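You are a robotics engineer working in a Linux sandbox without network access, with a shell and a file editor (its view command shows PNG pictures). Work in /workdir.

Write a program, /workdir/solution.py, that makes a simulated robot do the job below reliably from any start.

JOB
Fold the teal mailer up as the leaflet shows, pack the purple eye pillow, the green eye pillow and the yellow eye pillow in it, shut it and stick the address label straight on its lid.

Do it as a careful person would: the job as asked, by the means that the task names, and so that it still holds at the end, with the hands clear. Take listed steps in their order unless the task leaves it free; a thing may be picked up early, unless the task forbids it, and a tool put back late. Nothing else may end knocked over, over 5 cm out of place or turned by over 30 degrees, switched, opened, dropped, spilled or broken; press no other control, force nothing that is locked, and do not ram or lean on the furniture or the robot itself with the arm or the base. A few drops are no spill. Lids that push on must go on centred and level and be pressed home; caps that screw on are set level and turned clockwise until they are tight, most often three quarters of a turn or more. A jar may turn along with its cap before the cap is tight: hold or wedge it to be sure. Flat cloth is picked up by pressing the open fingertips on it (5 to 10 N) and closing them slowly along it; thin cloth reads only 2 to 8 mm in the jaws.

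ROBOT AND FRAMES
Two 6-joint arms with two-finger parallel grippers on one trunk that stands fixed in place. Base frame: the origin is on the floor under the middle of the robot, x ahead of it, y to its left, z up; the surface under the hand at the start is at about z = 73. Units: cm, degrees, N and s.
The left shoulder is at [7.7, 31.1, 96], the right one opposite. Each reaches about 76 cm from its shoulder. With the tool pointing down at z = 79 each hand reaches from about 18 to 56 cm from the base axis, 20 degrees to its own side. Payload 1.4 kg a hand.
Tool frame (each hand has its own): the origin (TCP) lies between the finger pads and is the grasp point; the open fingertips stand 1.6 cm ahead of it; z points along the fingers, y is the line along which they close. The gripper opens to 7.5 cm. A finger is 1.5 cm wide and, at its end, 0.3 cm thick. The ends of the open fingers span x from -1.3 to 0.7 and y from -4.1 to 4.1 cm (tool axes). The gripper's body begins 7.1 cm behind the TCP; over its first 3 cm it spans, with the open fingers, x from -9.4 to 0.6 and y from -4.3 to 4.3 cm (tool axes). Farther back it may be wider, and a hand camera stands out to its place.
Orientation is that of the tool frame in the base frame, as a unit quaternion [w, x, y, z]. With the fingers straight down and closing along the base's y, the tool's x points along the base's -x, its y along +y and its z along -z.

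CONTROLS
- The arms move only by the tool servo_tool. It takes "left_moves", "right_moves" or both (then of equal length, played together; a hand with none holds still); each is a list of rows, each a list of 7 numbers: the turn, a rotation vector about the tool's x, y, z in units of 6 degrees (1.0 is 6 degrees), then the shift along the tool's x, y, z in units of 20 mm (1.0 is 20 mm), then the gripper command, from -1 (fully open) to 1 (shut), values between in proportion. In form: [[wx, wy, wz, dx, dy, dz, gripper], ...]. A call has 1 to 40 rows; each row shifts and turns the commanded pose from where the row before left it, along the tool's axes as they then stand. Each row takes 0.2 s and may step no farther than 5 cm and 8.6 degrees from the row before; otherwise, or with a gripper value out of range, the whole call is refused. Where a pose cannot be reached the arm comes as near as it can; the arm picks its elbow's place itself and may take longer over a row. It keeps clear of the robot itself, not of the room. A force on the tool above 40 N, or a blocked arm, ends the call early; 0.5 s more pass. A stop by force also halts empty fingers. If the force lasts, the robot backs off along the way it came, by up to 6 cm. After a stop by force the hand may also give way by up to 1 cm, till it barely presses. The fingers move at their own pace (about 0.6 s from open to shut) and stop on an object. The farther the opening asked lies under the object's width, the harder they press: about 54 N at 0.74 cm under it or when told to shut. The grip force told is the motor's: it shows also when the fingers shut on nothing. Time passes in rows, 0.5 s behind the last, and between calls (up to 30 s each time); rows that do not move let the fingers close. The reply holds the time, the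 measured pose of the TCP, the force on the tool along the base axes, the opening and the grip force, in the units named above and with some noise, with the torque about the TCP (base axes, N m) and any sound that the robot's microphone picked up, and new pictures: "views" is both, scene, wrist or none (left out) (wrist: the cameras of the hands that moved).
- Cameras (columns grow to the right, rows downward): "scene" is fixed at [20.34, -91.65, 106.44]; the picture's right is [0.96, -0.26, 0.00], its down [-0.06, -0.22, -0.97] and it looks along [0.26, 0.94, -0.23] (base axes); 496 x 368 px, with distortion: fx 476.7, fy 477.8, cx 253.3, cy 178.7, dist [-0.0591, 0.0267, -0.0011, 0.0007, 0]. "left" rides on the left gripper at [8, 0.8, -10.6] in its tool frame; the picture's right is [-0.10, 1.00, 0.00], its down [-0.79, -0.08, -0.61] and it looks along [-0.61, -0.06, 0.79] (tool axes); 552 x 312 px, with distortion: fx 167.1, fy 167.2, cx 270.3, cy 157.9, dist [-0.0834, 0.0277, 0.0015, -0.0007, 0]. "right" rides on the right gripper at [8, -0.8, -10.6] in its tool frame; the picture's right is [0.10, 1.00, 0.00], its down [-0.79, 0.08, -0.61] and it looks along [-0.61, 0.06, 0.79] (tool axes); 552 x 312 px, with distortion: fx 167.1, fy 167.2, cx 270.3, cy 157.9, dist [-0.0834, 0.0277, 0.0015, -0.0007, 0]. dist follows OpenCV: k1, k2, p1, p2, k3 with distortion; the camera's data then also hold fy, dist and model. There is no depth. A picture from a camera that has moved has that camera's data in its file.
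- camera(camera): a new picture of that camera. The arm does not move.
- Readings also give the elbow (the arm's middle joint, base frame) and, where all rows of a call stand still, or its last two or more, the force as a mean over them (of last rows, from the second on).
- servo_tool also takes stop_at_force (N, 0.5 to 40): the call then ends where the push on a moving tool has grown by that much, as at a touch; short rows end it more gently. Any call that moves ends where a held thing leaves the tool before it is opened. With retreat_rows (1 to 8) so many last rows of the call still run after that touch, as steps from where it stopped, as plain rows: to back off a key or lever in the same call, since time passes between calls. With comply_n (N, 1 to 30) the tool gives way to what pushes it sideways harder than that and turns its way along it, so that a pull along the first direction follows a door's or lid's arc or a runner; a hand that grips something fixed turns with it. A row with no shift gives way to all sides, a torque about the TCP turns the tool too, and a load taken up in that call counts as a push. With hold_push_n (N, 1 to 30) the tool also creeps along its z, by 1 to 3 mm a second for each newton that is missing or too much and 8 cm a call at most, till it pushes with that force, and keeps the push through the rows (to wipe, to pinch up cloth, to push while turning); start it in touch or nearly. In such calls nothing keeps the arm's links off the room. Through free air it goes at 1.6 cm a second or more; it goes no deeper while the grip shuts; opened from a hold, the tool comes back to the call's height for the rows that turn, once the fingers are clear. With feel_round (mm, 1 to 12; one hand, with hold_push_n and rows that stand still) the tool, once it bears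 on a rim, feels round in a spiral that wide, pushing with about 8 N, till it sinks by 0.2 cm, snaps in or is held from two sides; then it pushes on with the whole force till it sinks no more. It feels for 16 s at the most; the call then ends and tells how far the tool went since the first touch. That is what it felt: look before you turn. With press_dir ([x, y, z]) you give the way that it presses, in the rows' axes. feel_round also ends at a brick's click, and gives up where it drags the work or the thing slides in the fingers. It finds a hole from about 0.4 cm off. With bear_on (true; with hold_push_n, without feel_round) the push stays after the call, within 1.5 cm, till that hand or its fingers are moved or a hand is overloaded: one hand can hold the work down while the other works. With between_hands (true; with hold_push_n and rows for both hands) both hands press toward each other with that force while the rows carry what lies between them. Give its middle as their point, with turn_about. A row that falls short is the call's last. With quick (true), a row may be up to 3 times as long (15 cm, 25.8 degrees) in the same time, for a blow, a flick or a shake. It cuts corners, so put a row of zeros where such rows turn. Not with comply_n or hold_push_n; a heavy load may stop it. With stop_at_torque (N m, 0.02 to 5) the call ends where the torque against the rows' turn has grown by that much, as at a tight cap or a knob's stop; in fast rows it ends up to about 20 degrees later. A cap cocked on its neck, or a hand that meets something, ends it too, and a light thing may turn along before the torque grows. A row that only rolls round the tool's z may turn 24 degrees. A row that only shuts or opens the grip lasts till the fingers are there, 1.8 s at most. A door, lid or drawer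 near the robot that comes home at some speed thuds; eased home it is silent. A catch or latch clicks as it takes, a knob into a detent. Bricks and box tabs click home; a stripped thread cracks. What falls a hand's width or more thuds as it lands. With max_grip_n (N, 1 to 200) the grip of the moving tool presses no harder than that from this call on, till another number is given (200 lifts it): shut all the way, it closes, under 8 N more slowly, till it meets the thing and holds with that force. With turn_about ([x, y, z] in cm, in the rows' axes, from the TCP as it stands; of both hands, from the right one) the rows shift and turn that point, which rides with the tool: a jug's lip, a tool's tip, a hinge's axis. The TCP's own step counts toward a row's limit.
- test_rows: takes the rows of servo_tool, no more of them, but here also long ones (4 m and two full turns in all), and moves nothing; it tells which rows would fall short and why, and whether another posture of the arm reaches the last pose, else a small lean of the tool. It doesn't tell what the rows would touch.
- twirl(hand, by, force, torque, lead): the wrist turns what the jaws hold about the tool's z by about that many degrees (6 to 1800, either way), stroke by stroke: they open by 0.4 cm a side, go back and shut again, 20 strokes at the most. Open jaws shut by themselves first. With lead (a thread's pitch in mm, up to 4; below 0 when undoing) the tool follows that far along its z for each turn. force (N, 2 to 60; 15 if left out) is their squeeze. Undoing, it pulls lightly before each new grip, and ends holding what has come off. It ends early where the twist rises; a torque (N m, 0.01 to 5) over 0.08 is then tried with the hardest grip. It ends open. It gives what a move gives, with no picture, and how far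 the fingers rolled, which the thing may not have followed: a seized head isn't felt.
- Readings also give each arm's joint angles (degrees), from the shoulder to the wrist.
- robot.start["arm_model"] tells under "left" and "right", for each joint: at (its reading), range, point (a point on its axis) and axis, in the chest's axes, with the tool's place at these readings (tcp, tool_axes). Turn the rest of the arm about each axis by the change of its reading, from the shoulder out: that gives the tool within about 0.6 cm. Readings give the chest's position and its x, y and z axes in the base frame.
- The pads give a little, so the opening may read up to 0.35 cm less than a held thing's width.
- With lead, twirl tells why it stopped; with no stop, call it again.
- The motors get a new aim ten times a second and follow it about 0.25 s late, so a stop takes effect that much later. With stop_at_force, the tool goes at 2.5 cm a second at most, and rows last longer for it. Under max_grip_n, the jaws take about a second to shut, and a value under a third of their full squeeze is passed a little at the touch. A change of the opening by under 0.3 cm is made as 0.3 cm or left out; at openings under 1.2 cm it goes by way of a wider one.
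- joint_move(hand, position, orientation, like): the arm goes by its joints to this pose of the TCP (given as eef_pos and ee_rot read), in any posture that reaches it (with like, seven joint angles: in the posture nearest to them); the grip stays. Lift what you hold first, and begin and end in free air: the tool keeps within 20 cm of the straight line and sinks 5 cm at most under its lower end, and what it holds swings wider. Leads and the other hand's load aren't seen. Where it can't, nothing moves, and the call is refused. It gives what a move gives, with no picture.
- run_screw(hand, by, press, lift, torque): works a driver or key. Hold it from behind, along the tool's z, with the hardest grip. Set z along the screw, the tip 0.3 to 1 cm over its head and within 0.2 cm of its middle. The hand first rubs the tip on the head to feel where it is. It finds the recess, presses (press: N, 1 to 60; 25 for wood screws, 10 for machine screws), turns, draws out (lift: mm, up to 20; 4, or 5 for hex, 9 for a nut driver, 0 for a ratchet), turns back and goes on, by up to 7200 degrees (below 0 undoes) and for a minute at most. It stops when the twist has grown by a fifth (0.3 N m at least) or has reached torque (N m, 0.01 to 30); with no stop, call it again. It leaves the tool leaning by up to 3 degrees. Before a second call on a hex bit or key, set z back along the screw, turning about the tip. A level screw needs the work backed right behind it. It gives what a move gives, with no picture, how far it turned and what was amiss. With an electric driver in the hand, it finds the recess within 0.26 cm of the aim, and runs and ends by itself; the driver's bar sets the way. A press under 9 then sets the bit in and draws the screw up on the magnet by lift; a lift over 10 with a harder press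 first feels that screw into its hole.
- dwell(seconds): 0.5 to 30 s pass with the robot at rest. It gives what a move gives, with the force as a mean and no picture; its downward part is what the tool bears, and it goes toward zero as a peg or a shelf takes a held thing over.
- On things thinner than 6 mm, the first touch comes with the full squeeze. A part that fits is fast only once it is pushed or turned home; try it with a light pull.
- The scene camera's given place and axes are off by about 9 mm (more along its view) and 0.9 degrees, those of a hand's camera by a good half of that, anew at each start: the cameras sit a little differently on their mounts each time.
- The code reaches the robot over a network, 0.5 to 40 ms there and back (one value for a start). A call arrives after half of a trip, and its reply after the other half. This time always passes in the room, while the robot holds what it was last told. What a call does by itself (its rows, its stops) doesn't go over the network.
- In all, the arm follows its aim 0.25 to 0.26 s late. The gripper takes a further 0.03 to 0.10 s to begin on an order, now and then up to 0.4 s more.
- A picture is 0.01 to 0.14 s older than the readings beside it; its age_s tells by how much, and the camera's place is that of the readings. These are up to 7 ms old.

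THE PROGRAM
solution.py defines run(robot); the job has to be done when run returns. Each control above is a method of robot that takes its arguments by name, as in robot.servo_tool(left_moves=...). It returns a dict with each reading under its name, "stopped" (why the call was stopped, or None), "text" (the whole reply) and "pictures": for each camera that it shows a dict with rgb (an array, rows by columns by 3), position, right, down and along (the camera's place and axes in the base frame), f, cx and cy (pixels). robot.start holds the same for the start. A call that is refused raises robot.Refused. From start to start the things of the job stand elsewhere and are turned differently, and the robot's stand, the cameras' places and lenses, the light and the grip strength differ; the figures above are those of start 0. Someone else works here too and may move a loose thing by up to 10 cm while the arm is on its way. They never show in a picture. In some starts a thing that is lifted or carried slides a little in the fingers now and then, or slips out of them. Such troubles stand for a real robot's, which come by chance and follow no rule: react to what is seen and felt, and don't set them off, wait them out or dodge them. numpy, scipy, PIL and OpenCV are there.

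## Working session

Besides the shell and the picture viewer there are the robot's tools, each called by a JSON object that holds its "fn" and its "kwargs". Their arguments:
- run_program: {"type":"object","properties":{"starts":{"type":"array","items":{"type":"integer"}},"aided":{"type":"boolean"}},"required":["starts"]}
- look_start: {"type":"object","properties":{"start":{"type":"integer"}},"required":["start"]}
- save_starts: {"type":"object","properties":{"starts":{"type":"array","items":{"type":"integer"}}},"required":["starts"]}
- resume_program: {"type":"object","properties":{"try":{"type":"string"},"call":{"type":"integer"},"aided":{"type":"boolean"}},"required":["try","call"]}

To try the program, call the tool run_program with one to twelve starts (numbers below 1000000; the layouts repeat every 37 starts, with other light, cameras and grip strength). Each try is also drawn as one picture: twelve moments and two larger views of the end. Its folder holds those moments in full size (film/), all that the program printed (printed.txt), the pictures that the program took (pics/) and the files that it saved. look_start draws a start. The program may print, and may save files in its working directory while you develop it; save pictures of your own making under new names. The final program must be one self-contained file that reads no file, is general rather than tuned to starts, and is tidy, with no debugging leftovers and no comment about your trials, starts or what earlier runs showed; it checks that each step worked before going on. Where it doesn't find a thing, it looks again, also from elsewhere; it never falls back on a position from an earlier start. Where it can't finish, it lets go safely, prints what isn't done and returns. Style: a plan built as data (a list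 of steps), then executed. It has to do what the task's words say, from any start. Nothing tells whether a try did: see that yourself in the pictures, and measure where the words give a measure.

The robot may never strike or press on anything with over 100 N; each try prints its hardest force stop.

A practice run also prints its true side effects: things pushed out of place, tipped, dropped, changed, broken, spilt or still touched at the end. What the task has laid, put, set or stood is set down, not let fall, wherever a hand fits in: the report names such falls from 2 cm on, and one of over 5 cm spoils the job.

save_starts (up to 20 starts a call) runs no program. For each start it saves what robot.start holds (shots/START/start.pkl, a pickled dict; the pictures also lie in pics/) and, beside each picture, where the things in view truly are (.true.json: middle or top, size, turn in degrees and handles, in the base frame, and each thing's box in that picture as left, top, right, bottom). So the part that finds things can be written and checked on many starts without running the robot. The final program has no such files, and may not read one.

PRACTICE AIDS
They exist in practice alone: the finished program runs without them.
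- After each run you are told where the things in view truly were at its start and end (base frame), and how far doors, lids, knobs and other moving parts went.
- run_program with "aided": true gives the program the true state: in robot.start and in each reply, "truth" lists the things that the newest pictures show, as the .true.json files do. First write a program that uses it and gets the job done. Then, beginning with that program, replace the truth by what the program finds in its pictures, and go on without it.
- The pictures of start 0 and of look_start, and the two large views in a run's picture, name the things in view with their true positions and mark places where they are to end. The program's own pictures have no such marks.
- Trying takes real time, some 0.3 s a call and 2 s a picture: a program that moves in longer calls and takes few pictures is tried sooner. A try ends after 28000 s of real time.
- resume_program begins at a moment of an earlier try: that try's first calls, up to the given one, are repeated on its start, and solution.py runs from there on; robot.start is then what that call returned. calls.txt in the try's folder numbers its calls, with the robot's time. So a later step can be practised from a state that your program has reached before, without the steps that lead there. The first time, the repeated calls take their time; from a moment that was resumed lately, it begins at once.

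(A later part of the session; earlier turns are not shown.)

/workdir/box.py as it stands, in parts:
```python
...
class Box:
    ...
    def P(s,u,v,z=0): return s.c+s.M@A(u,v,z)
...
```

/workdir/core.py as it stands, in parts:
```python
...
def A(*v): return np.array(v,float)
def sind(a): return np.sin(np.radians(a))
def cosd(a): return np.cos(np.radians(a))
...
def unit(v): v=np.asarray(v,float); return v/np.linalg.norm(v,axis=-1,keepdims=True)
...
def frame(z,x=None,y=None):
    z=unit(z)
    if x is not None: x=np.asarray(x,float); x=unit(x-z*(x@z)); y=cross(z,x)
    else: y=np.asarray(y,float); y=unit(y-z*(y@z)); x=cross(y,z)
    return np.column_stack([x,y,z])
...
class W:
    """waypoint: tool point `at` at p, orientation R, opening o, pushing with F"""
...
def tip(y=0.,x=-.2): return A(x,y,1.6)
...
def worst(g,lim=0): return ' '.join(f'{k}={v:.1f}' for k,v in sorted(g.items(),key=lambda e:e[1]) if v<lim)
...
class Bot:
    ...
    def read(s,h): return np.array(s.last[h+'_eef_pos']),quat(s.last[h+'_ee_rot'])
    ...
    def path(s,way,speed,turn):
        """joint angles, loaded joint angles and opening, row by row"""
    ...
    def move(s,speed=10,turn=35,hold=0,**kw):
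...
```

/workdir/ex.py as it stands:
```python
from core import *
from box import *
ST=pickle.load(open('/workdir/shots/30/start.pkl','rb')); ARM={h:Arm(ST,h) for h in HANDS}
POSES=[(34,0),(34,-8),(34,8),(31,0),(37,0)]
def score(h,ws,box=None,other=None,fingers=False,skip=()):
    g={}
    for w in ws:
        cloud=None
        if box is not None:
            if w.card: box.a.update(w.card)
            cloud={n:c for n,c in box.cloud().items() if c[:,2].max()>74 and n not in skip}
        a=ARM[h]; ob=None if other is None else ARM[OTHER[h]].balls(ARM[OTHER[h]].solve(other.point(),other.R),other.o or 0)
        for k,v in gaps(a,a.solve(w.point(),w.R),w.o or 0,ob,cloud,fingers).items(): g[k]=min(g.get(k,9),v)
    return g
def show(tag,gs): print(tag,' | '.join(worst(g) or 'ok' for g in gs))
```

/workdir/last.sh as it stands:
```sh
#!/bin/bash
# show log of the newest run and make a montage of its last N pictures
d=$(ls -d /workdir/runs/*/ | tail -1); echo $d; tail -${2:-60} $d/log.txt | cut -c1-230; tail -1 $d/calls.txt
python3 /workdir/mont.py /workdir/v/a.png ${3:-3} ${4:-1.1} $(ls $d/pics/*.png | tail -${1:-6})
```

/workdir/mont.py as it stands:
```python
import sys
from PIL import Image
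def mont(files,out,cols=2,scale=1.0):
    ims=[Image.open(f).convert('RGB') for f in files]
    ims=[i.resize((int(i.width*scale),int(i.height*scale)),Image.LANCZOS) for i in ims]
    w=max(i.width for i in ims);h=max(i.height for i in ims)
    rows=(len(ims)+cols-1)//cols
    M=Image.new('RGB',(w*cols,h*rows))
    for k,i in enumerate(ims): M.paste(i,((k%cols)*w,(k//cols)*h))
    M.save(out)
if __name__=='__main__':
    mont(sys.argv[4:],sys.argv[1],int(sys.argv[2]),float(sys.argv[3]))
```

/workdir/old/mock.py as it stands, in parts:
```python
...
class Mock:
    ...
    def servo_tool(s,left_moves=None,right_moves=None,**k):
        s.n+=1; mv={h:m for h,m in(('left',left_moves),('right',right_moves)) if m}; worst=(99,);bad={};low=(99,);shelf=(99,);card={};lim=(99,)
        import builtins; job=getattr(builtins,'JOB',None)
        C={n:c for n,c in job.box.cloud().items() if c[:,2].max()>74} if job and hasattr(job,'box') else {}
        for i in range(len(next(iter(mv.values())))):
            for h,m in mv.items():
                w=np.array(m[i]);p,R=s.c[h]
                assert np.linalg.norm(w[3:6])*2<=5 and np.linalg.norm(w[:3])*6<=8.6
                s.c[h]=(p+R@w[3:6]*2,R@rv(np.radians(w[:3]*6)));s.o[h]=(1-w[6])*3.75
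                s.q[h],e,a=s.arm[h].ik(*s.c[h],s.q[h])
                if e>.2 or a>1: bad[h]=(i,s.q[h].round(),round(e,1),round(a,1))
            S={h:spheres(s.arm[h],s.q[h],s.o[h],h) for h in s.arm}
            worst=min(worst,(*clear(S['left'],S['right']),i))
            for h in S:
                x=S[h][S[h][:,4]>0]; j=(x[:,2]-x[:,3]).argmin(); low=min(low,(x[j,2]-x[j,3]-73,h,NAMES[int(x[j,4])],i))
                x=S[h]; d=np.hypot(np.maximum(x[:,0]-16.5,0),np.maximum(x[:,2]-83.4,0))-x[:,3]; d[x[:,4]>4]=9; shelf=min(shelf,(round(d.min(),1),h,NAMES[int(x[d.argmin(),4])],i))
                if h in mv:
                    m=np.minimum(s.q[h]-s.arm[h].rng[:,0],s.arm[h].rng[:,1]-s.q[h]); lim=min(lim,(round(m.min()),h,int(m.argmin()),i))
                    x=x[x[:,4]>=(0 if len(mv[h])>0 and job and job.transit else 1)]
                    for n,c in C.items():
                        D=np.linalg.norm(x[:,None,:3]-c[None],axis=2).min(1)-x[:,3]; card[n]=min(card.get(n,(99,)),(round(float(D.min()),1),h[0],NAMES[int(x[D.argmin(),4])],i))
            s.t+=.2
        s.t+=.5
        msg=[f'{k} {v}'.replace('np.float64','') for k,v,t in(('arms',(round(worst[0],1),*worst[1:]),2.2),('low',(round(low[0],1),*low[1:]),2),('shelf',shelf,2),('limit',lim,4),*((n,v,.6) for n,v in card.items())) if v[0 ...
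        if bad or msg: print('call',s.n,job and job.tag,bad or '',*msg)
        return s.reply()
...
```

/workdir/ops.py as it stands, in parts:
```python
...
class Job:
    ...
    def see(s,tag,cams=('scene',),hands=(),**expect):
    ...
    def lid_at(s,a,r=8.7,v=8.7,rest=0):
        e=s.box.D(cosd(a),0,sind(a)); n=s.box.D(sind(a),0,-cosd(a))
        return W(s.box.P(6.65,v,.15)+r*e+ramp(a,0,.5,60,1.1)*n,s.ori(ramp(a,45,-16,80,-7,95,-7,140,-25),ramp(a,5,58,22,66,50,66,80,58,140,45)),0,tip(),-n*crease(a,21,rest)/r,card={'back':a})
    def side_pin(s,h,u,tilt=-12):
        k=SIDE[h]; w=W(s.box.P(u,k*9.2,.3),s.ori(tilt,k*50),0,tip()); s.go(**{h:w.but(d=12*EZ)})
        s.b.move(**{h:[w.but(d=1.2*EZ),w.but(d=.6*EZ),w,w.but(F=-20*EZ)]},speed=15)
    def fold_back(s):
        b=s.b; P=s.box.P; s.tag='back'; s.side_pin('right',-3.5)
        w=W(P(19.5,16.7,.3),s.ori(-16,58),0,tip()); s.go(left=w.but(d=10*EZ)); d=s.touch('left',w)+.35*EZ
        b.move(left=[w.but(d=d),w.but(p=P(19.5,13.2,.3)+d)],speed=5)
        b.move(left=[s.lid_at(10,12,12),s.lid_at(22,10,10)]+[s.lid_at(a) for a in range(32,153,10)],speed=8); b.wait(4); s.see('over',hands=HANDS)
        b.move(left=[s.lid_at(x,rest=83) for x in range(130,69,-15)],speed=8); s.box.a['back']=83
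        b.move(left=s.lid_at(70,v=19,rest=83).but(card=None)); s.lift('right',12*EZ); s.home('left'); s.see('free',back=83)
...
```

View /workdir/v/a.png

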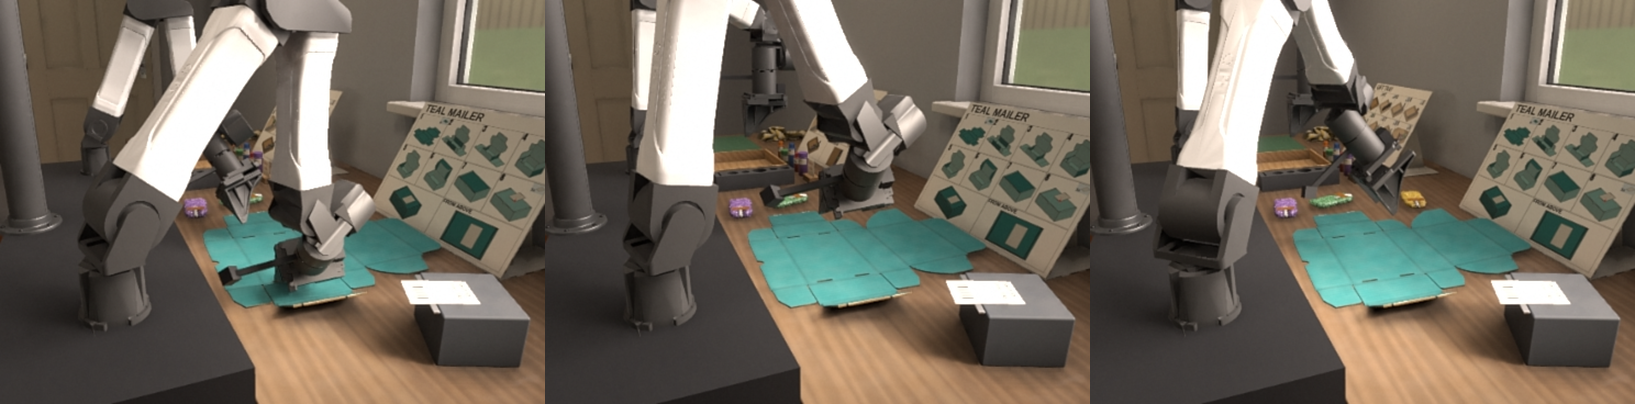

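```bash
cd /workdir; python3 - <<'E'
s=open('ops.py').read()
s=s.replace("s.side_pin('right',-3.5)\n","s.side_pin('right',-3.5); s.see('pinned',('scene','left'),['right'])\n")
s=s.replace("w.but(p=P(19.5,13.2,.3)+d)],speed=5)\n","w.but(p=P(19.5,13.2,.3)+d)],speed=5); s.see('under',('scene','left'),HANDS)\n")
s=s.replace("b.move(left=[s.lid_at(10,12,12),s.lid_at(22,10,10)]+[s.lid_at(a) for a in range(32,153,10)],speed=8)","b.move(left=[s.lid_at(10,12,12),s.lid_at(22,10,10)],speed=8); s.see('up',('scene','left'),HANDS)\n        b.move(left=[s.lid_at(a) for a in range(32,153,10)],speed=8)")
open('ops.py','w').write(s)
E
```

```text
(no output)
```

{"fn": "resume_program", "kwargs": {"try": "032_start30", "call": 38, "aided": true}}

```text
start 30: the program ran to its end; ended at 102 s after 25 calls; force stops 0; side effects: none; picture: runs/037_start30/film.png
truly, at the start (base frame, cm): teal mailer middle [36.7, -0.6, 73.1], turned -88.0 degrees; eye pillow middle [27.8, 32.5, 73.9], turned 168.0 degrees; teal mailer inside top [37.1, -0.6, 73.3], turned -88.0 degrees; eye pillow middle [40.8, 34.3, 73.9], turned -74.0 degrees; eye pillow middle [60.6, 27.5, 73.9], turned 162.0 degrees; address label middle [46.6, -32.0, 80.5], turned -115.0 degrees; foam insert middle [36.7, 53.5, 75.3], turned -89.0 degrees; teal mailer front wall middle [26.8, -1.0, 73.1], turned to 0.0 degrees (shut 90.0, open 0.0); teal mailer right front ear middle [27.5, -14.5, 73.1], turned to -0.0 degrees (shut 90.0, open 0.0); gift tray middle [36.7, 72.0, 75.1], turned -90.0 degrees; teal mailer right outer wall middle [37.3, -14.7, 73.1], turned to 0.0 degrees (shut 90.0, open 0.0); teal mailer left front ear middle [26.3, 12.4, 73.1], turned to -0.0 degrees (shut 90.0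, open 0.0); teal mailer right wall top middle [37.4, -18.3, 73.1], turned to 0.0 degrees (shut 90.0, open 0.0); teal mailer left outer wall middle [36.1, 13.5, 73.1], turned to 0.0 degrees (shut 90.0, open 0.0); teal mailer back wall middle [46.6, -0.2, 73.1], turned to -0.0 degrees (shut 90.0, open 0.0); teal mailer right inner wall middle [37.6, -21.8, 73.1], turned to 0.0 degrees (shut 90.0, open 0.0)
truly, at the end (base frame, cm): teal mailer middle [37.5, 1.4, 73.2], turned -94.0 degrees; eye pillow middle [27.8, 32.5, 73.9], turned 168.0 degrees; teal mailer inside top [37.9, 1.4, 73.3], turned -94.0 degrees; eye pillow middle [40.8, 34.3, 73.9], turned -74.0 degrees; eye pillow middle [60.7, 27.3, 73.9], turned 163.0 degrees; address label middle [46.6, -32.0, 80.5], turned -115.0 degrees; teal mailer back wall middle [47.4, 0.7, 73.2], turned to 0.8 degrees (shut 90.0, open 0.0); teal mailer front wall middle [27.6, 2.1, 73.2], turned to 0.1 degrees (shut 90.0, open 0.0); teal mailer left outer wall middle [38.4, 15.5, 73.2], turned to 0.3 degrees (shut 90.0, open 0.0); teal mailer right outer wall middle [36.6, -12.7, 73.2], turned to 0.5 degrees (shut 90.0, open 0.0); teal mailer left back ear middle [48.2, 14.2, 73.2], turned to 0.2 degrees (shut 90.0, open 0.0); teal mailer right back ear middle [46.3, -12.7, 73.2], turned to 0.7 degrees (shut 90.0, open 0.0); teal mailer lid middle [57.1, 0.1, 73.6], turned to 2.0 degrees (shut 90.0, open 0.0); teal mailer left wall top middle [38.7, 19.0, 73.2], turned to -0.1 degrees (shut 90.0, open 0.0); teal mailer right wall top middle [36.3, -16.2, 73.2], turned to 1.0 degrees (shut 90.0, open 0.0); teal mailer left front ear middle [28.7, 15.5, 73.2], turned to 0.1 degrees (shut 90.0, open 0.0)
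truly, parts that move: teal mailer front wall turns from 90 (shut) to 0 (open) degrees: 0 at the start, 0 to 0.1 on the way, 0.1 at the end; teal mailer right front ear turns from 90 (shut) to 0 (open) degrees: -0 at the start, -0 to 0.7 on the way, 0.7 at the end; teal mailer right outer wall turns from 90 (shut) to 0 (open) degrees: 0 at the start, 0 to 0.6 on the way, 0.5 at the end; teal mailer left front ear turns from 90 (shut) to 0 (open) degrees: -0 at the start, -0 to 0.1 on the way, 0.1 at the end; teal mailer right wall top turns from 90 (shut) to 0 (open) degrees: 0 at the start, 0 to 1.1 on the way, 1 at the end; teal mailer left outer wall turns from 90 (shut) to 0 (open) degrees: 0 at the start, 0 to 0.4 on the way, 0.3 at the end; teal mailer back wall turns from 90 (shut) to 0 (open) degrees: -0 at the start, -0.1 to 6.9 on the way, 0.8 at the end; teal mailer right inner wall turns from 90 (shut) to 0 (open) degrees: 0 at the start, 0 to 29.1 on the way, 28.8 at the end
```

```bash
cd /workdir; ./last.sh 9 30 3 1 | grep -v settle
```

```text
/workdir/runs/037_start30/
resumed True
[pinned] t=68.0 n=2 [36.8, 1.8, 73.1] -90.0 0 llwg=14 riw=29 rwt=1
     right err [-0.32 -0.13 -0.5 ] [-1.3  1.3 -0.4] push [  0.3   0.4 -19.5] o 0.0 42.0 q [ 18.  40. 141. -33.  52.  33.]
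  touch -0.02
[under] t=73.8 n=4 [36.8, 1.8, 73.1] -90.0 0 llwg=18 riw=29 rwt=1
     left err [-0.04  0.21 -0.13] [0.2 0.  0.1] push [ 0.5 -1.1 -0. ] o 0.0 42.9 q [-2. 65. 81.  5. 36. 25.]
     right err [-0.34 -0.14 -0.5 ] [-1.   1.3 -0.4] push [  0.3   0.4 -19.5] o 0.0 42.3 q [ 18.  40. 141. -34.  52.  33.]
[up] t=75.4 n=6 [36.9, 1.7, 73.2] -91.0 0 bw=7 llwg=37 l=3 riw=29 rwt=1
     left err [ 1.11  1.17 -0.24] [ 1.6 -1.7  2.4] push [-1.8 -3.3  1.4] o 0.0 42.8 q [ -0.  59.  97. -18.  32.  37.]
     right err [-0.34 -0.13 -0.49] [-1.   1.4 -0.5] push [  0.3   0.4 -19.5] o 0.0 42.3 q [ 18.  40. 141. -33.  52.  33.]
[over] t=84.6 n=7 [37.5, 1.4, 73.1] -94.0 0 riw=29
     left err [-2.3   0.52 -1.65] [ 1.9  5.2 -0.4] push [ 0.4 -0.9 -1.4] o 0.0 43.5 q [ 14.  24. 151. -32.  59.  39.]
     right err [-0.32 -0.25 -0.5 ] [-0.6  1.8 -0.7] push [  0.3   1.3 -20.1] o 0.0 42.1 q [ 18.  40. 141. -34.  51.  34.]
[free] t=95.0 n=8 [37.5, 1.4, 73.2] -94.0 0 riw=29
[pushed] t=102.4 n=9 [37.5, 1.4, 73.2] -94.0 0 l=2
63 102.4 s camera
```

View /workdir/v/a.png

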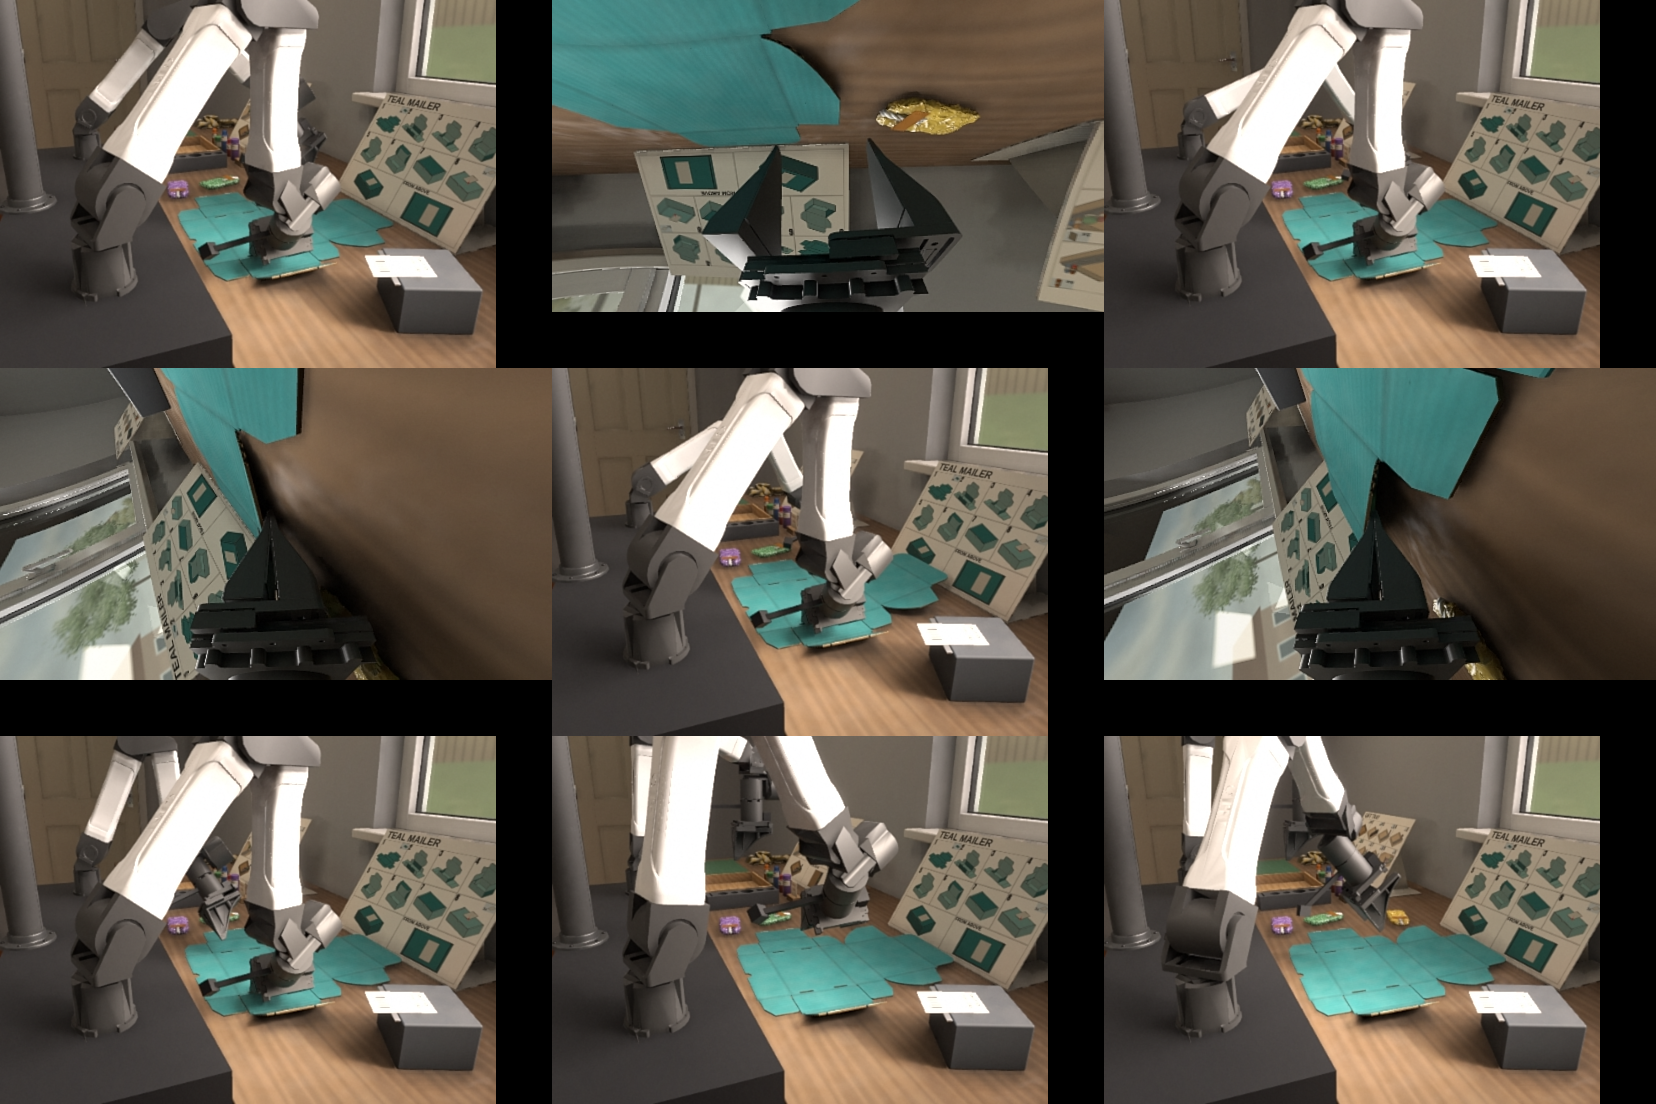

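```bash
cd /workdir; cat > /tmp/e3.py <<'E'
import sys; sys.path.insert(0,'/workdir')
from ex import *
POS=[(32,-8),(32,6),(35,0),(38,-8),(38,6)]
def way(bx,a,r,v,du,dz,o,lag=0):
    e=A(cosd(a),0,sind(a)); n=A(sind(a),0,-cosd(a)); z=-unit(A(du,1,dz)); R=frame(z,y=A(sind(a-lag),0,-cosd(a-lag)))
    return W(bx.P(6.65,v,.15)+r*e+.35*n,R,o,tip(o/2+.15),card={'back':a})
for a,r,v in((3,12.5,10),(10,11,8.7),(25,9,8.7),(45,9,8.7),(70,9,8.7),(90,9,8.7),(115,9,8.7),(145,9,8.7)):
    res=[]
    for du in np.arange(-.5,.21,.1):
      for dz in np.arange(-.1,.71,.1):
       for lag in(0,15,-15):
        g={}
        for x,y in POS:
            bx=Box((x,y),0); w=way(bx,a,r,v,du,dz,3,lag)
            for k,val in score('left',[w],bx).items(): g[k]=min(g.get(k,9),val)
        toe=np.degrees(np.arcsin(w.R[:,2]@A(sind(a),0,-cosd(a))))
        if toe<25 and toe>-20: res.append((round(min(g.values()),1),round(du,1),round(dz,1),lag,round(toe),worst(g,.3)))
    print(a,*sorted(res)[::-1][:5],sep='\n    ')
E
python3 /tmp/e3.py | sed 's/np.float64//g'
```

```text
3
    ((0.2), (-0.1), (0.4), -15, 22, 'table:plate=0.2')
    ((0.1), (-0.2), (0.4), -15, 22, 'table:plate=0.1')
    ((0.1), (-0.3), (0.4), -15, 22, 'table:plate=0.1')
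    ((-0.1), (-0.1), (0.4), 0, 22, 'table:plate=-0.1 q3=-0.1')
    ((-0.1), (-0.2), (0.4), 0, 22, 'table:plate=-0.1')
10
    ((1.3), (-0.1), (0.4), 0, 22, '')
    ((1.3), (-0.2), (0.4), 0, 23, '')
    ((1.2), (-0.3), (0.4), 0, 24, '')
    ((1.1), (-0.4), (0.4), 0, 24, '')
    ((0.9), (-0.5), (0.4), 0, 24, '')
25
    ((2.3), (-0.2), (0.3), 15, 20, '')
    ((2.2), (-0.2), (0.4), 15, 24, '')
    ((2.2), (-0.2), (0.4), 0, 24, '')
    ((2.2), (-0.3), (0.3), 15, 22, '')
    ((1.8), (-0.4), (0.3), 15, 23, '')
45
    ((2.2), (-0.3), (0.3), 15, 23, '')
    ((2.1), (-0.3), (0.2), 15, 19, '')
    ((2.1), (-0.4), (0.2), 15, 23, '')
    ((1.9), (-0.2), (0.2), 15, 16, '')
    ((1.6), (-0.2), (0.3), 15, 19, '')
70
    ((1.4), (-0.3), (0.4), -15, 22, '')
    ((1.2), (-0.3), (0.5), -15, 23, '')
    ((1.2), (-0.3), (0.3), 15, 21, '')
    ((1.2), (-0.3), (0.2), 15, 19, '')
    ((1.2), (-0.4), (0.2), 15, 24, '')
90
    ((1.4), (-0.5), (0.4), -15, 25, '')
    ((1.2), (-0.4), (0.3), -15, 21, '')
    ((1.0), (-0.5), (0.5), -15, 24, '')
    ((0.8), (-0.4), (0.4), -15, 20, '')
    ((0.8), (-0.5), (0.6), -15, 23, '')
115
    ((0.1), (0.1), (0.5), 15, -16, 'wingL:plate=0.1')
    ((0.1), (-0.0), (0.3), 15, -7, 'wingL:plate=0.1')
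    ((-0.0), (0.1), (0.4), 15, -14, 'q6=-0.0')
    ((-0.0), (-0.1), (0.3), 15, -2, 'wingL:plate=-0.0')
    ((-0.1), (0.1), (0.6), 15, -17, 'wingL:plate=-0.1')
145
    ((-0.0), (-0.1), (0.5), 15, -18, 'q6=-0.0')
    ((-0.1), (-0.2), (0.5), 15, -15, 'wingL:plate=-0.1')
    ((-0.1), (-0.2), (0.4), 15, -11, 'wingL:plate=-0.1')
    ((-0.1), (-0.3), (0.7), 15, -19, 'wingL:plate=-0.1')
    ((-0.2), (-0.2), (0.6), 15, -19, 'wingL:plate=-0.2')
```

```bash
cd /workdir && ls && wc -l *.py && cat core.py
```

```text
__pycache__
ba.py
box.py
cal.py
cal2.py
cam.py
colfit.py
core.py
ex.py
fit.py
fitk.py
flat.py
kin.py
last.sh
lay.py
lg.sh
lib.py
mock.py
mont.py
old
ops.py
pics
poses.pkl
runs
shots
solution.py
start0
tab.py
tab2.py
tips.py
v
   24 ba.py
   45 box.py
   43 cal.py
   48 cal2.py
   20 cam.py
   23 colfit.py
  205 core.py
   15 ex.py
   66 fit.py
   18 fitk.py
   19 flat.py
   41 kin.py
   36 lay.py
  104 lib.py
   34 mock.py
   12 mont.py
  133 ops.py
    9 solution.py
   18 tab.py
   24 tab2.py
   39 tips.py
  976 total
import numpy as np, cv2, pickle, time, glob, copy
from scipy.spatial.transform import Rotation as Rot
from scipy.spatial import cKDTree
LOG=None
def log(*a):
    global LOG
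    if LOG is None: LOG=open('log.txt','w')
    np.set_printoptions(precision=2,suppress=True,linewidth=220)
    print(*[round(float(x),2) if isinstance(x,float) else x for x in a],file=LOG,flush=True)
EX,EY,EZ=np.eye(3); O3=np.zeros(3)
HANDS=('left','right'); SIDE={'left':1,'right':-1}; OTHER={'left':'right','right':'left'}
def A(*v): return np.array(v,float)
def sind(a): return np.sin(np.radians(a))
def cosd(a): return np.cos(np.radians(a))
def rv(v): return Rot.from_rotvec(np.asarray(v,float)).as_matrix()
def logR(R): return Rot.from_matrix(R).as_rotvec()
def unit(v): v=np.asarray(v,float); return v/np.linalg.norm(v,axis=-1,keepdims=True)
def rot(axis,deg): return rv(np.multiply.outer(np.radians(deg),unit(axis)))
def quat(q): return Rot.from_quat([q[1],q[2],q[3],q[0]]).as_matrix()
def cross(a,b): return np.cross(a,b)
def tr(R): return np.swapaxes(R,-1,-2)
def mv(R,v): return (R@np.asarray(v,float)[...,None])[...,0]
def frame(z,x=None,y=None):
    z=unit(z)
    if x is not None: x=np.asarray(x,float); x=unit(x-z*(x@z)); y=cross(z,x)
    else: y=np.asarray(y,float); y=unit(y-z*(y@z)); x=cross(y,z)
    return np.column_stack([x,y,z])
KP=A(80,80,80,10,10,10)
RANGE=A((-148,173),(-88,118),(2,175),(-88,88),(2,178),(-118,118))
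PLAY=A(.22,.32,.3,.28,.3,.25)
WRIST=A(4.4,0,16.63); FORE=A(-6,0,24.5)
def hand_balls(o,k):
    S=[]
    for s in(-1,1):
        for z,xm,th in((1.3,-.9,.35),(0,-1.6,.6),(-1.5,-2.6,1.0),(-3,-4,1.4),(-4.5,-5.6,1.9),(-6,-7.6,2.4)):
            r=max(th/2,.3); S+=[(x,s*(o/2+th/2),z,r,0) for x in np.linspace(xm+r,.6-r,max(2,int((.6-xm)/1.2)))]
    S+=[(x,y,-8.6,1.6,1) for x in(-7.9,-5.5,-3.3,-.9) for y in(-3.3,-1.1,1.1,3.3)]
    S+=[(-4.4,0,z,3,2) for z in(-12,-14.5,-17,-19)]+[(x,0,-11,1,3) for x in(0,2,4,6)]+[(8.5,.8*k,-11.2,1.8,3)]
    return np.array(S)
NAMES=['finger','plate','motor','camera','wrist','forearm','upper']
class Arm:
    def __init__(s,start,h):
        s.k=SIDE[h]; s.base=A(*start['chest position'])+A(6,30*s.k,0); s.x=np.zeros(24); s.dp=O3; s.dR=np.eye(3)
    def chain(s,q):
        q=np.moveaxis(q,-1,0); R1=rot(EZ,-s.k*q[0]); R2,R3,R4=(R1@rot(EY,a) for a in np.cumsum(q[1:4],0)); R5=R4@rot(EX,s.k*(90-q[4])); R=R5@rot(EZ,-s.k*q[5])
        P2=s.base+2*R1[...,0]; P3=P2+26.4*R2[...,2]; P4=P3+R3@FORE; P5=P4+7.39*R4[...,2]
        return P5+R@WRIST,R,np.stack([P2*0+s.base,P2,P3,P4,P5,P5],-2),np.stack([-s.k*R1[...,2],R1[...,1],R1[...,1],R1[...,1],-s.k*R4[...,0],-s.k*R[...,2]],-2)
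    def inverse(s,p,R):
        C=p-R@WRIST-s.base; yaw=np.degrees(np.arctan2(C[...,1],C[...,0])); M=rot(EZ,-yaw)@R
        pitch=np.degrees(np.arctan2(M[...,0,2],M[...,2,2])+np.pi/4)%360-45
        r=np.hypot(C[...,0],C[...,1])-2-7.39*sind(pitch); z=C[...,2]-7.39*cosd(pitch); L=np.linalg.norm(FORE)
        bend=np.arccos(np.clip((r*r+z*z-26.4**2-L*L)/(2*26.4*L),-1,1))
        q2=np.degrees(np.arctan2(r,z)-np.arctan2(L*np.sin(bend),26.4+L*np.cos(bend))); q3=np.degrees(bend-np.arctan2(FORE[0],FORE[2]))
        return np.stack([-s.k*yaw,q2,q3,pitch-q2-q3,90+s.k*np.degrees(np.arcsin(np.clip(M[...,1,2],-1,1))),-s.k*np.degrees(np.arctan2(M[...,1,0],M[...,1,1]))],-1)
    def model(s,q,x):
        p,R,P,Ax=s.chain(q+x[:6]+x[18:24]*(q-A(30,40,95,40,90,0))/57); B=rv(np.radians(x[15:18])); R=B@R; o=s.base-4.1*EZ
        return o+x[12:15]+(p-o)@B.T+R@x[6:9],R@rv(np.radians(x[9:12]))
    def true(s,q): p,R=s.model(q,s.x); return p+s.dp,s.dR@R
    def solve(s,p,R):
        pn,Rn=p,R
        for _ in range(6):
            q=s.inverse(pn,Rn); pt,Rt=s.true(q); pn=pn+p-pt; Rn=R@tr(Rt)@Rn
        return q
    def margin(s,q):
        m=np.minimum(q-RANGE[:,0],RANGE[:,1]-q); m[...,2]=np.minimum(m[...,2],q[...,2]-25); return m
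    def sag(s,q,F,at,T=O3):
        p,R,P,Ax=s.chain(q); return np.degrees((mv(cross(Ax,(p+mv(R,at))[...,None,:]-P),F)/100+mv(Ax,T))/KP)
    def balls(s,q,o):
        p,R=s.true(q); _,_,P,Ax=s.chain(q); H=hand_balls(o,s.k); t=np.linspace(0,1,8)[:,None]; P=P[...,None,:]; Ax=Ax[...,None,:]
        d=unit(P[...,3,:,:]-P[...,2,:,:]); k=P[...,2,:,:]+d*1.4+cross(d,Ax[...,2,:,:])*5.8
        C=np.concatenate([p[...,None,:]+H[:,:3]@tr(R),P[...,4,:,:]+s.k*5.45*Ax[...,4,:,:],P[...,3,:,:],k+(P[...,3,:,:]-k)*t,P[...,1,:,:]+(P[...,2,:,:]-P[...,1,:,:])*t],-2)
        return C,np.r_[H[:,3],3.4,4,[3.3]*8,[3.8]*8],np.r_[H[:,4],4,4,[5]*8,[6]*8].astype(int)
class W:
    """waypoint: tool point `at` at p, orientation R, opening o, pushing with F"""
    def __init__(s,p,R,o=None,at=O3,F=O3,T=O3,joint=False,card=None): s.card=card;s.joint=joint;s.p=np.array(p,float);s.R=R;s.o=o;s.at=np.array(at,float);s.F=np.array(F,float);s.T=np.array(T,float)
    def point(s,at=O3): return s.p+s.R@(np.asarray(at,float)-s.at)
    def but(s,d=O3,**k):
        w=copy.copy(s); w.p=w.p+d; w.joint=False
        for a,v in k.items(): setattr(w,a,np.array(v,float) if a in('F','T','p') else v)
        return w
class Block:
    def __init__(s,c,yaw,size,room=1.,lean=0): s.c=A(*c); s.R=rot(EZ,yaw)@rot(EY,lean); s.half=A(*size)/2; s.room=room; s.yaw=yaw
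    def distance(s,P):
        d=np.abs((P-s.c)@s.R)-s.half; return np.linalg.norm(np.maximum(d,0),axis=-1)+np.minimum(d.max(-1),0)
def tip(y=0.,x=-.2): return A(x,y,1.6)
def gaps(arm,q,o,other=None,cloud=None,fingers=False,blocks={}):
    """room to spare, by kind: all above 0 is good"""
    q=np.atleast_2d(q); C,r,n=arm.balls(q,o); m=arm.margin(q).min(0); out={'q%d'%(m.argmin()+1):(m.min()-4)/3}
    def put(name,D,sel): D=np.where(sel,D,99).min(0); out[name+':'+NAMES[n[D.argmin()]]]=D.min()
    put('table',C[...,2]-r-74.2,n>0)
    put('shelf',np.hypot(np.maximum(C[...,0]-16.5,0),np.maximum(C[...,2]-83.4,0))-r-2,n<5)
    put('shoulder',np.linalg.norm(np.maximum(np.abs(np.abs(C)-A(8,30,90))-A(7,5,9),0),axis=-1)-r-2,n<4)
    if other is not None: put('arm',(np.linalg.norm(C[:,:,None]-other[0],axis=-1)-other[1]).min(-1)-r-2.2,n>=0)
    for k,c in (cloud or {}).items(): put(k,cKDTree(c).query(C)[0]-r-.5,n>=(0 if fingers else 1))
    for k,b in blocks.items(): put(k,b.distance(C)-r-b.room,n>=0)
    return out
def worst(g,lim=0): return ' '.join(f'{k}={v:.1f}' for k,v in sorted(g.items(),key=lambda e:e[1]) if v<lim)
SKIP=('pictures','text','truth','arm_model')
class Bot:
    def __init__(s,robot):
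        s.r=robot; s.last=robot.start; s.mock=type(robot).__name__=='Mock'
        if s.mock: KP[:]=1e5; PLAY[:]=0
        s.arm={h:Arm(robot.start,h) for h in HANDS}
        s.cmd={}; s.way={}; s.qw={}; s.truth={}; s.t0=time.time(); s.rec=[]; s.mem={}; s.hist=[]; s.mount={}; s.watch=None; s.lead={}; s.trim={}
        for h in HANDS: s.sync(h); s.way[h].o=7.5
        s.note(robot.start)
        if s.last['clock']>0:
            best=None
            for f in sorted(glob.glob('/workdir/runs/*/state2.pkl'))[::-1]:
                for e in pickle.load(open(f,'rb')):
                    if abs(e['last']['clock']-s.last['clock'])<.35 and all(np.abs(np.array(e['last'][h+'_eef_pos'])-s.last[h+'_eef_pos']).max()<.25 for h in HANDS): best=e
                if best: break
            if best: s.__dict__.update({k:v for k,v in best.items() if k!='last'})
            log('resumed',best is not None)
    def save(s):
        if s.mock: return
        s.hist.append(copy.deepcopy(dict(last={k:v for k,v in s.last.items() if k not in SKIP},**{k:getattr(s,k) for k in('cmd','way','qw','mem','arm','mount','lead','trim')})))
        pickle.dump(s.hist,open('state2.pkl','wb'))
    def note(s,r):
        for t in r.get('truth') or []: s.truth[t['name'].replace('teal mailer ','')]=t
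    def read(s,h): return np.array(s.last[h+'_eef_pos']),quat(s.last[h+'_ee_rot'])
    def q(s,h): return s.arm[h].inverse(*s.read(h))
    def pose(s,h): return s.arm[h].true(s.q(h))
    def point(s,h,at): p,R=s.pose(h); return p+R@at
    def force(s,h): return np.array(s.last[h+'_ft_force'])
    def push(s,h,at=None):
        """force at the tool point from the joints' lag"""
        a=s.arm[h]; q=s.q(h); qc=a.inverse(*s.cmd[h]); p,R,P,Ax=a.chain(q)
        J=cross(Ax,p+R@(s.way[h].at if at is None else at)-P)/100; w=A(1,1,1,3,3,3)
        return np.linalg.lstsq(J*w[:,None],np.radians(qc-q)*KP*w,rcond=None)[0]
    def sync(s,h):
        o=s.way[h].o if h in s.way else None
        s.cmd[h]=s.read(h); s.qw[h]=s.q(h); s.way[h]=W(*s.pose(h),o); s.lead[h]=np.zeros(6); s.trim[h]=np.zeros(6)
    def rebase(s,h):
        """after the arm's model changed"""
        w=s.way[h]; p,R=s.arm[h].true(s.qw[h]); s.way[h]=w.but(p=p+R@w.at,R=R)
    def took(s,r):
        s.last=r; s.note(r)
        extra=[l for l in r['text'].split('\n') if l and not l.startswith(('left_','right_','clock','chest','left joints','right joints','stops so far'))]
        if extra or r['stopped']: log('   !!',r['stopped'] or extra)
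        return r
    def path(s,way,speed,turn):
        """joint angles, loaded joint angles and opening, row by row"""
        n=len(next(iter(way.values()))); cur={h:s.way[h] for h in way}; q={h:s.qw[h] for h in way}; out={h:([],[],[]) for h in way}
        for i in range(n):
            k=1; end={}
            for h in way:
                a,b=cur[h],way[h][i]; end[h]=s.arm[h].solve(b.point(),b.R)
                if b.o is None: b=way[h][i]=b.but(o=a.o)
                k=max(k,np.abs(end[h]-q[h]).max()/max(turn,40)*5,np.linalg.norm(b.p-a.point(b.at))/speed*5,np.degrees(np.linalg.norm(logR(a.R.T@b.R)))/turn*5,np.linalg.norm(b.F-a.F)/4)
            k=int(np.ceil(k-1e-3)); t=np.arange(1,k+1)[:,None]/k
            for h in way:
                a,b=cur[h],way[h][i]; arm=s.arm[h]; R=a.R@rv(logR(a.R.T@b.R)*t)
                Q=q[h]+(end[h]-q[h])*t if b.joint else arm.solve(a.point(b.at)*(1-t)+b.p*t-R@b.at,R)
                if s.watch: s.watch(h,Q,b)
                if not s.mock and arm.margin(Q).min()<0: log('   UNREACHABLE',h,i,b.p,Q[arm.margin(Q).min(1).argmin()]); raise RuntimeError('unreachable')
                if b.joint: s.trim[h]=np.zeros(6)
                lead=[]
                for d in np.diff(Q,axis=0,prepend=[q[h]]): s.lead[h]=np.clip(s.lead[h]+1.5*d,-PLAY,PLAY); lead.append(s.lead[h])
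                out[h][0].extend(Q); out[h][1].extend(Q+lead+s.trim[h]+arm.sag(Q,a.F*(1-t),a.at,a.T*(1-t))+arm.sag(Q,b.F*t,b.at,b.T*t)); out[h][2].extend([b.o]*k)
                cur[h]=b; q[h]=end[h]
        return out,cur,q
    def rows(s,way,speed,turn,hold):
        path,cur,q=s.path(way,speed,turn); out={h:[] for h in way}; cmd={h:s.cmd[h] for h in way}; pose={h:s.arm[h].chain(np.array(path[h][1]))[:2] for h in way}
        for i in range(len(next(iter(path.values()))[0])):
            step={h:(pose[h][0][i]-cmd[h][0],logR(cmd[h][1].T@pose[h][1][i])) for h in way}
            m=int(max(max(np.linalg.norm(d)/4.8,np.degrees(np.linalg.norm(w))/8.4) for d,w in step.values()))+1
            for h,(d,w) in step.items():
                out[h]+=[[*(np.degrees(w)/6/m),*((cmd[h][1]@rv(w*l/m)).T@d/m/2),float(np.clip(1-path[h][2][i]/3.75,-1,1))] for l in range(m)]
                cmd[h]=pose[h][0][i],pose[h][1][i]
        for h in way: out[h]+=[[0]*6+out[h][-1][6:]]*hold
        return out,cur,q,cmd
    def move(s,speed=10,turn=35,hold=0,**kw):
        way={h:kw.pop(h) for h in HANDS if h in kw}; way={h:list(w) if isinstance(w,(list,tuple)) else [w] for h,w in way.items()}
        rows,cur,q,cmd=s.rows(way,speed,turn,hold)
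        for a in range(0,len(next(iter(rows.values()))),40):
            r=s.took(s.r.servo_tool(**{h+'_moves':[[float(x) for x in w] for w in rows[h][a:a+40]] for h in way},**kw))
            bad=r['stopped'] or 'out of reach' in r['text']
            if bad: break
        s.way.update(cur); s.qw.update(q); s.cmd.update(cmd)
        if bad:
            for h in (HANDS if r['stopped'] else way): s.sync(h)
        s.save()
        if 'out of reach' in r['text']: raise RuntimeError('fell short')
        return not bad
    def settle(s,h,tol=.12):
        w=s.way[h]
        for i in range(3):
            p,R=s.pose(h); miss=max(np.linalg.norm(p+R@w.at-w.p),np.linalg.norm(logR(R@w.R.T))*10); log('    settle',h,p+R@w.at-w.p,np.degrees(logR(R@w.R.T)))
            if miss<tol: break
            s.trim[h]=s.trim[h]+s.qw[h]-s.q(h); s.move(**{h:w.but()})
    def wait(s,t): s.took(s.r.dwell(seconds=t)); s.save()
    def look(s,cam):
        r=s.r.camera(camera=cam); s.note(r)
        s.rec.append(dict(cam=cam,pic=r['pictures'][cam],read={k:v for k,v in s.last.items() if k not in SKIP},truth=r.get('truth')))
        pickle.dump(s.rec,open('rec.pkl','wb'))
        return r['pictures'][cam]
    def state(s,tag='',cams=('scene',),hands=HANDS):
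        s.truth={}
        for c in cams: s.look(c)
        m=s.truth.get('teal mailer',{})
        log(f'[{tag}] t={s.last["clock"]} n={len(s.rec)}',m.get('centre'),m.get('yaw'),m.get('tilt'),' '.join(''.join(w[0] for w in k.split())+('' if 'wing' not in k else 'g')+'=%d'%round(v['now']) for k,v in sorted(s.truth.items()) if 'now' in v and abs(v['now'])>1))
        for h in hands:
            w=s.way[h]; p,R=s.pose(h)
            log('    ',h,'err',p+R@w.at-w.p,np.degrees(logR(R@w.R.T)).round(1),'push',s.push(h).round(1),'o',s.last[h+'_opening'],s.last[h+'_grip_force'],'q',s.q(h).round())
```

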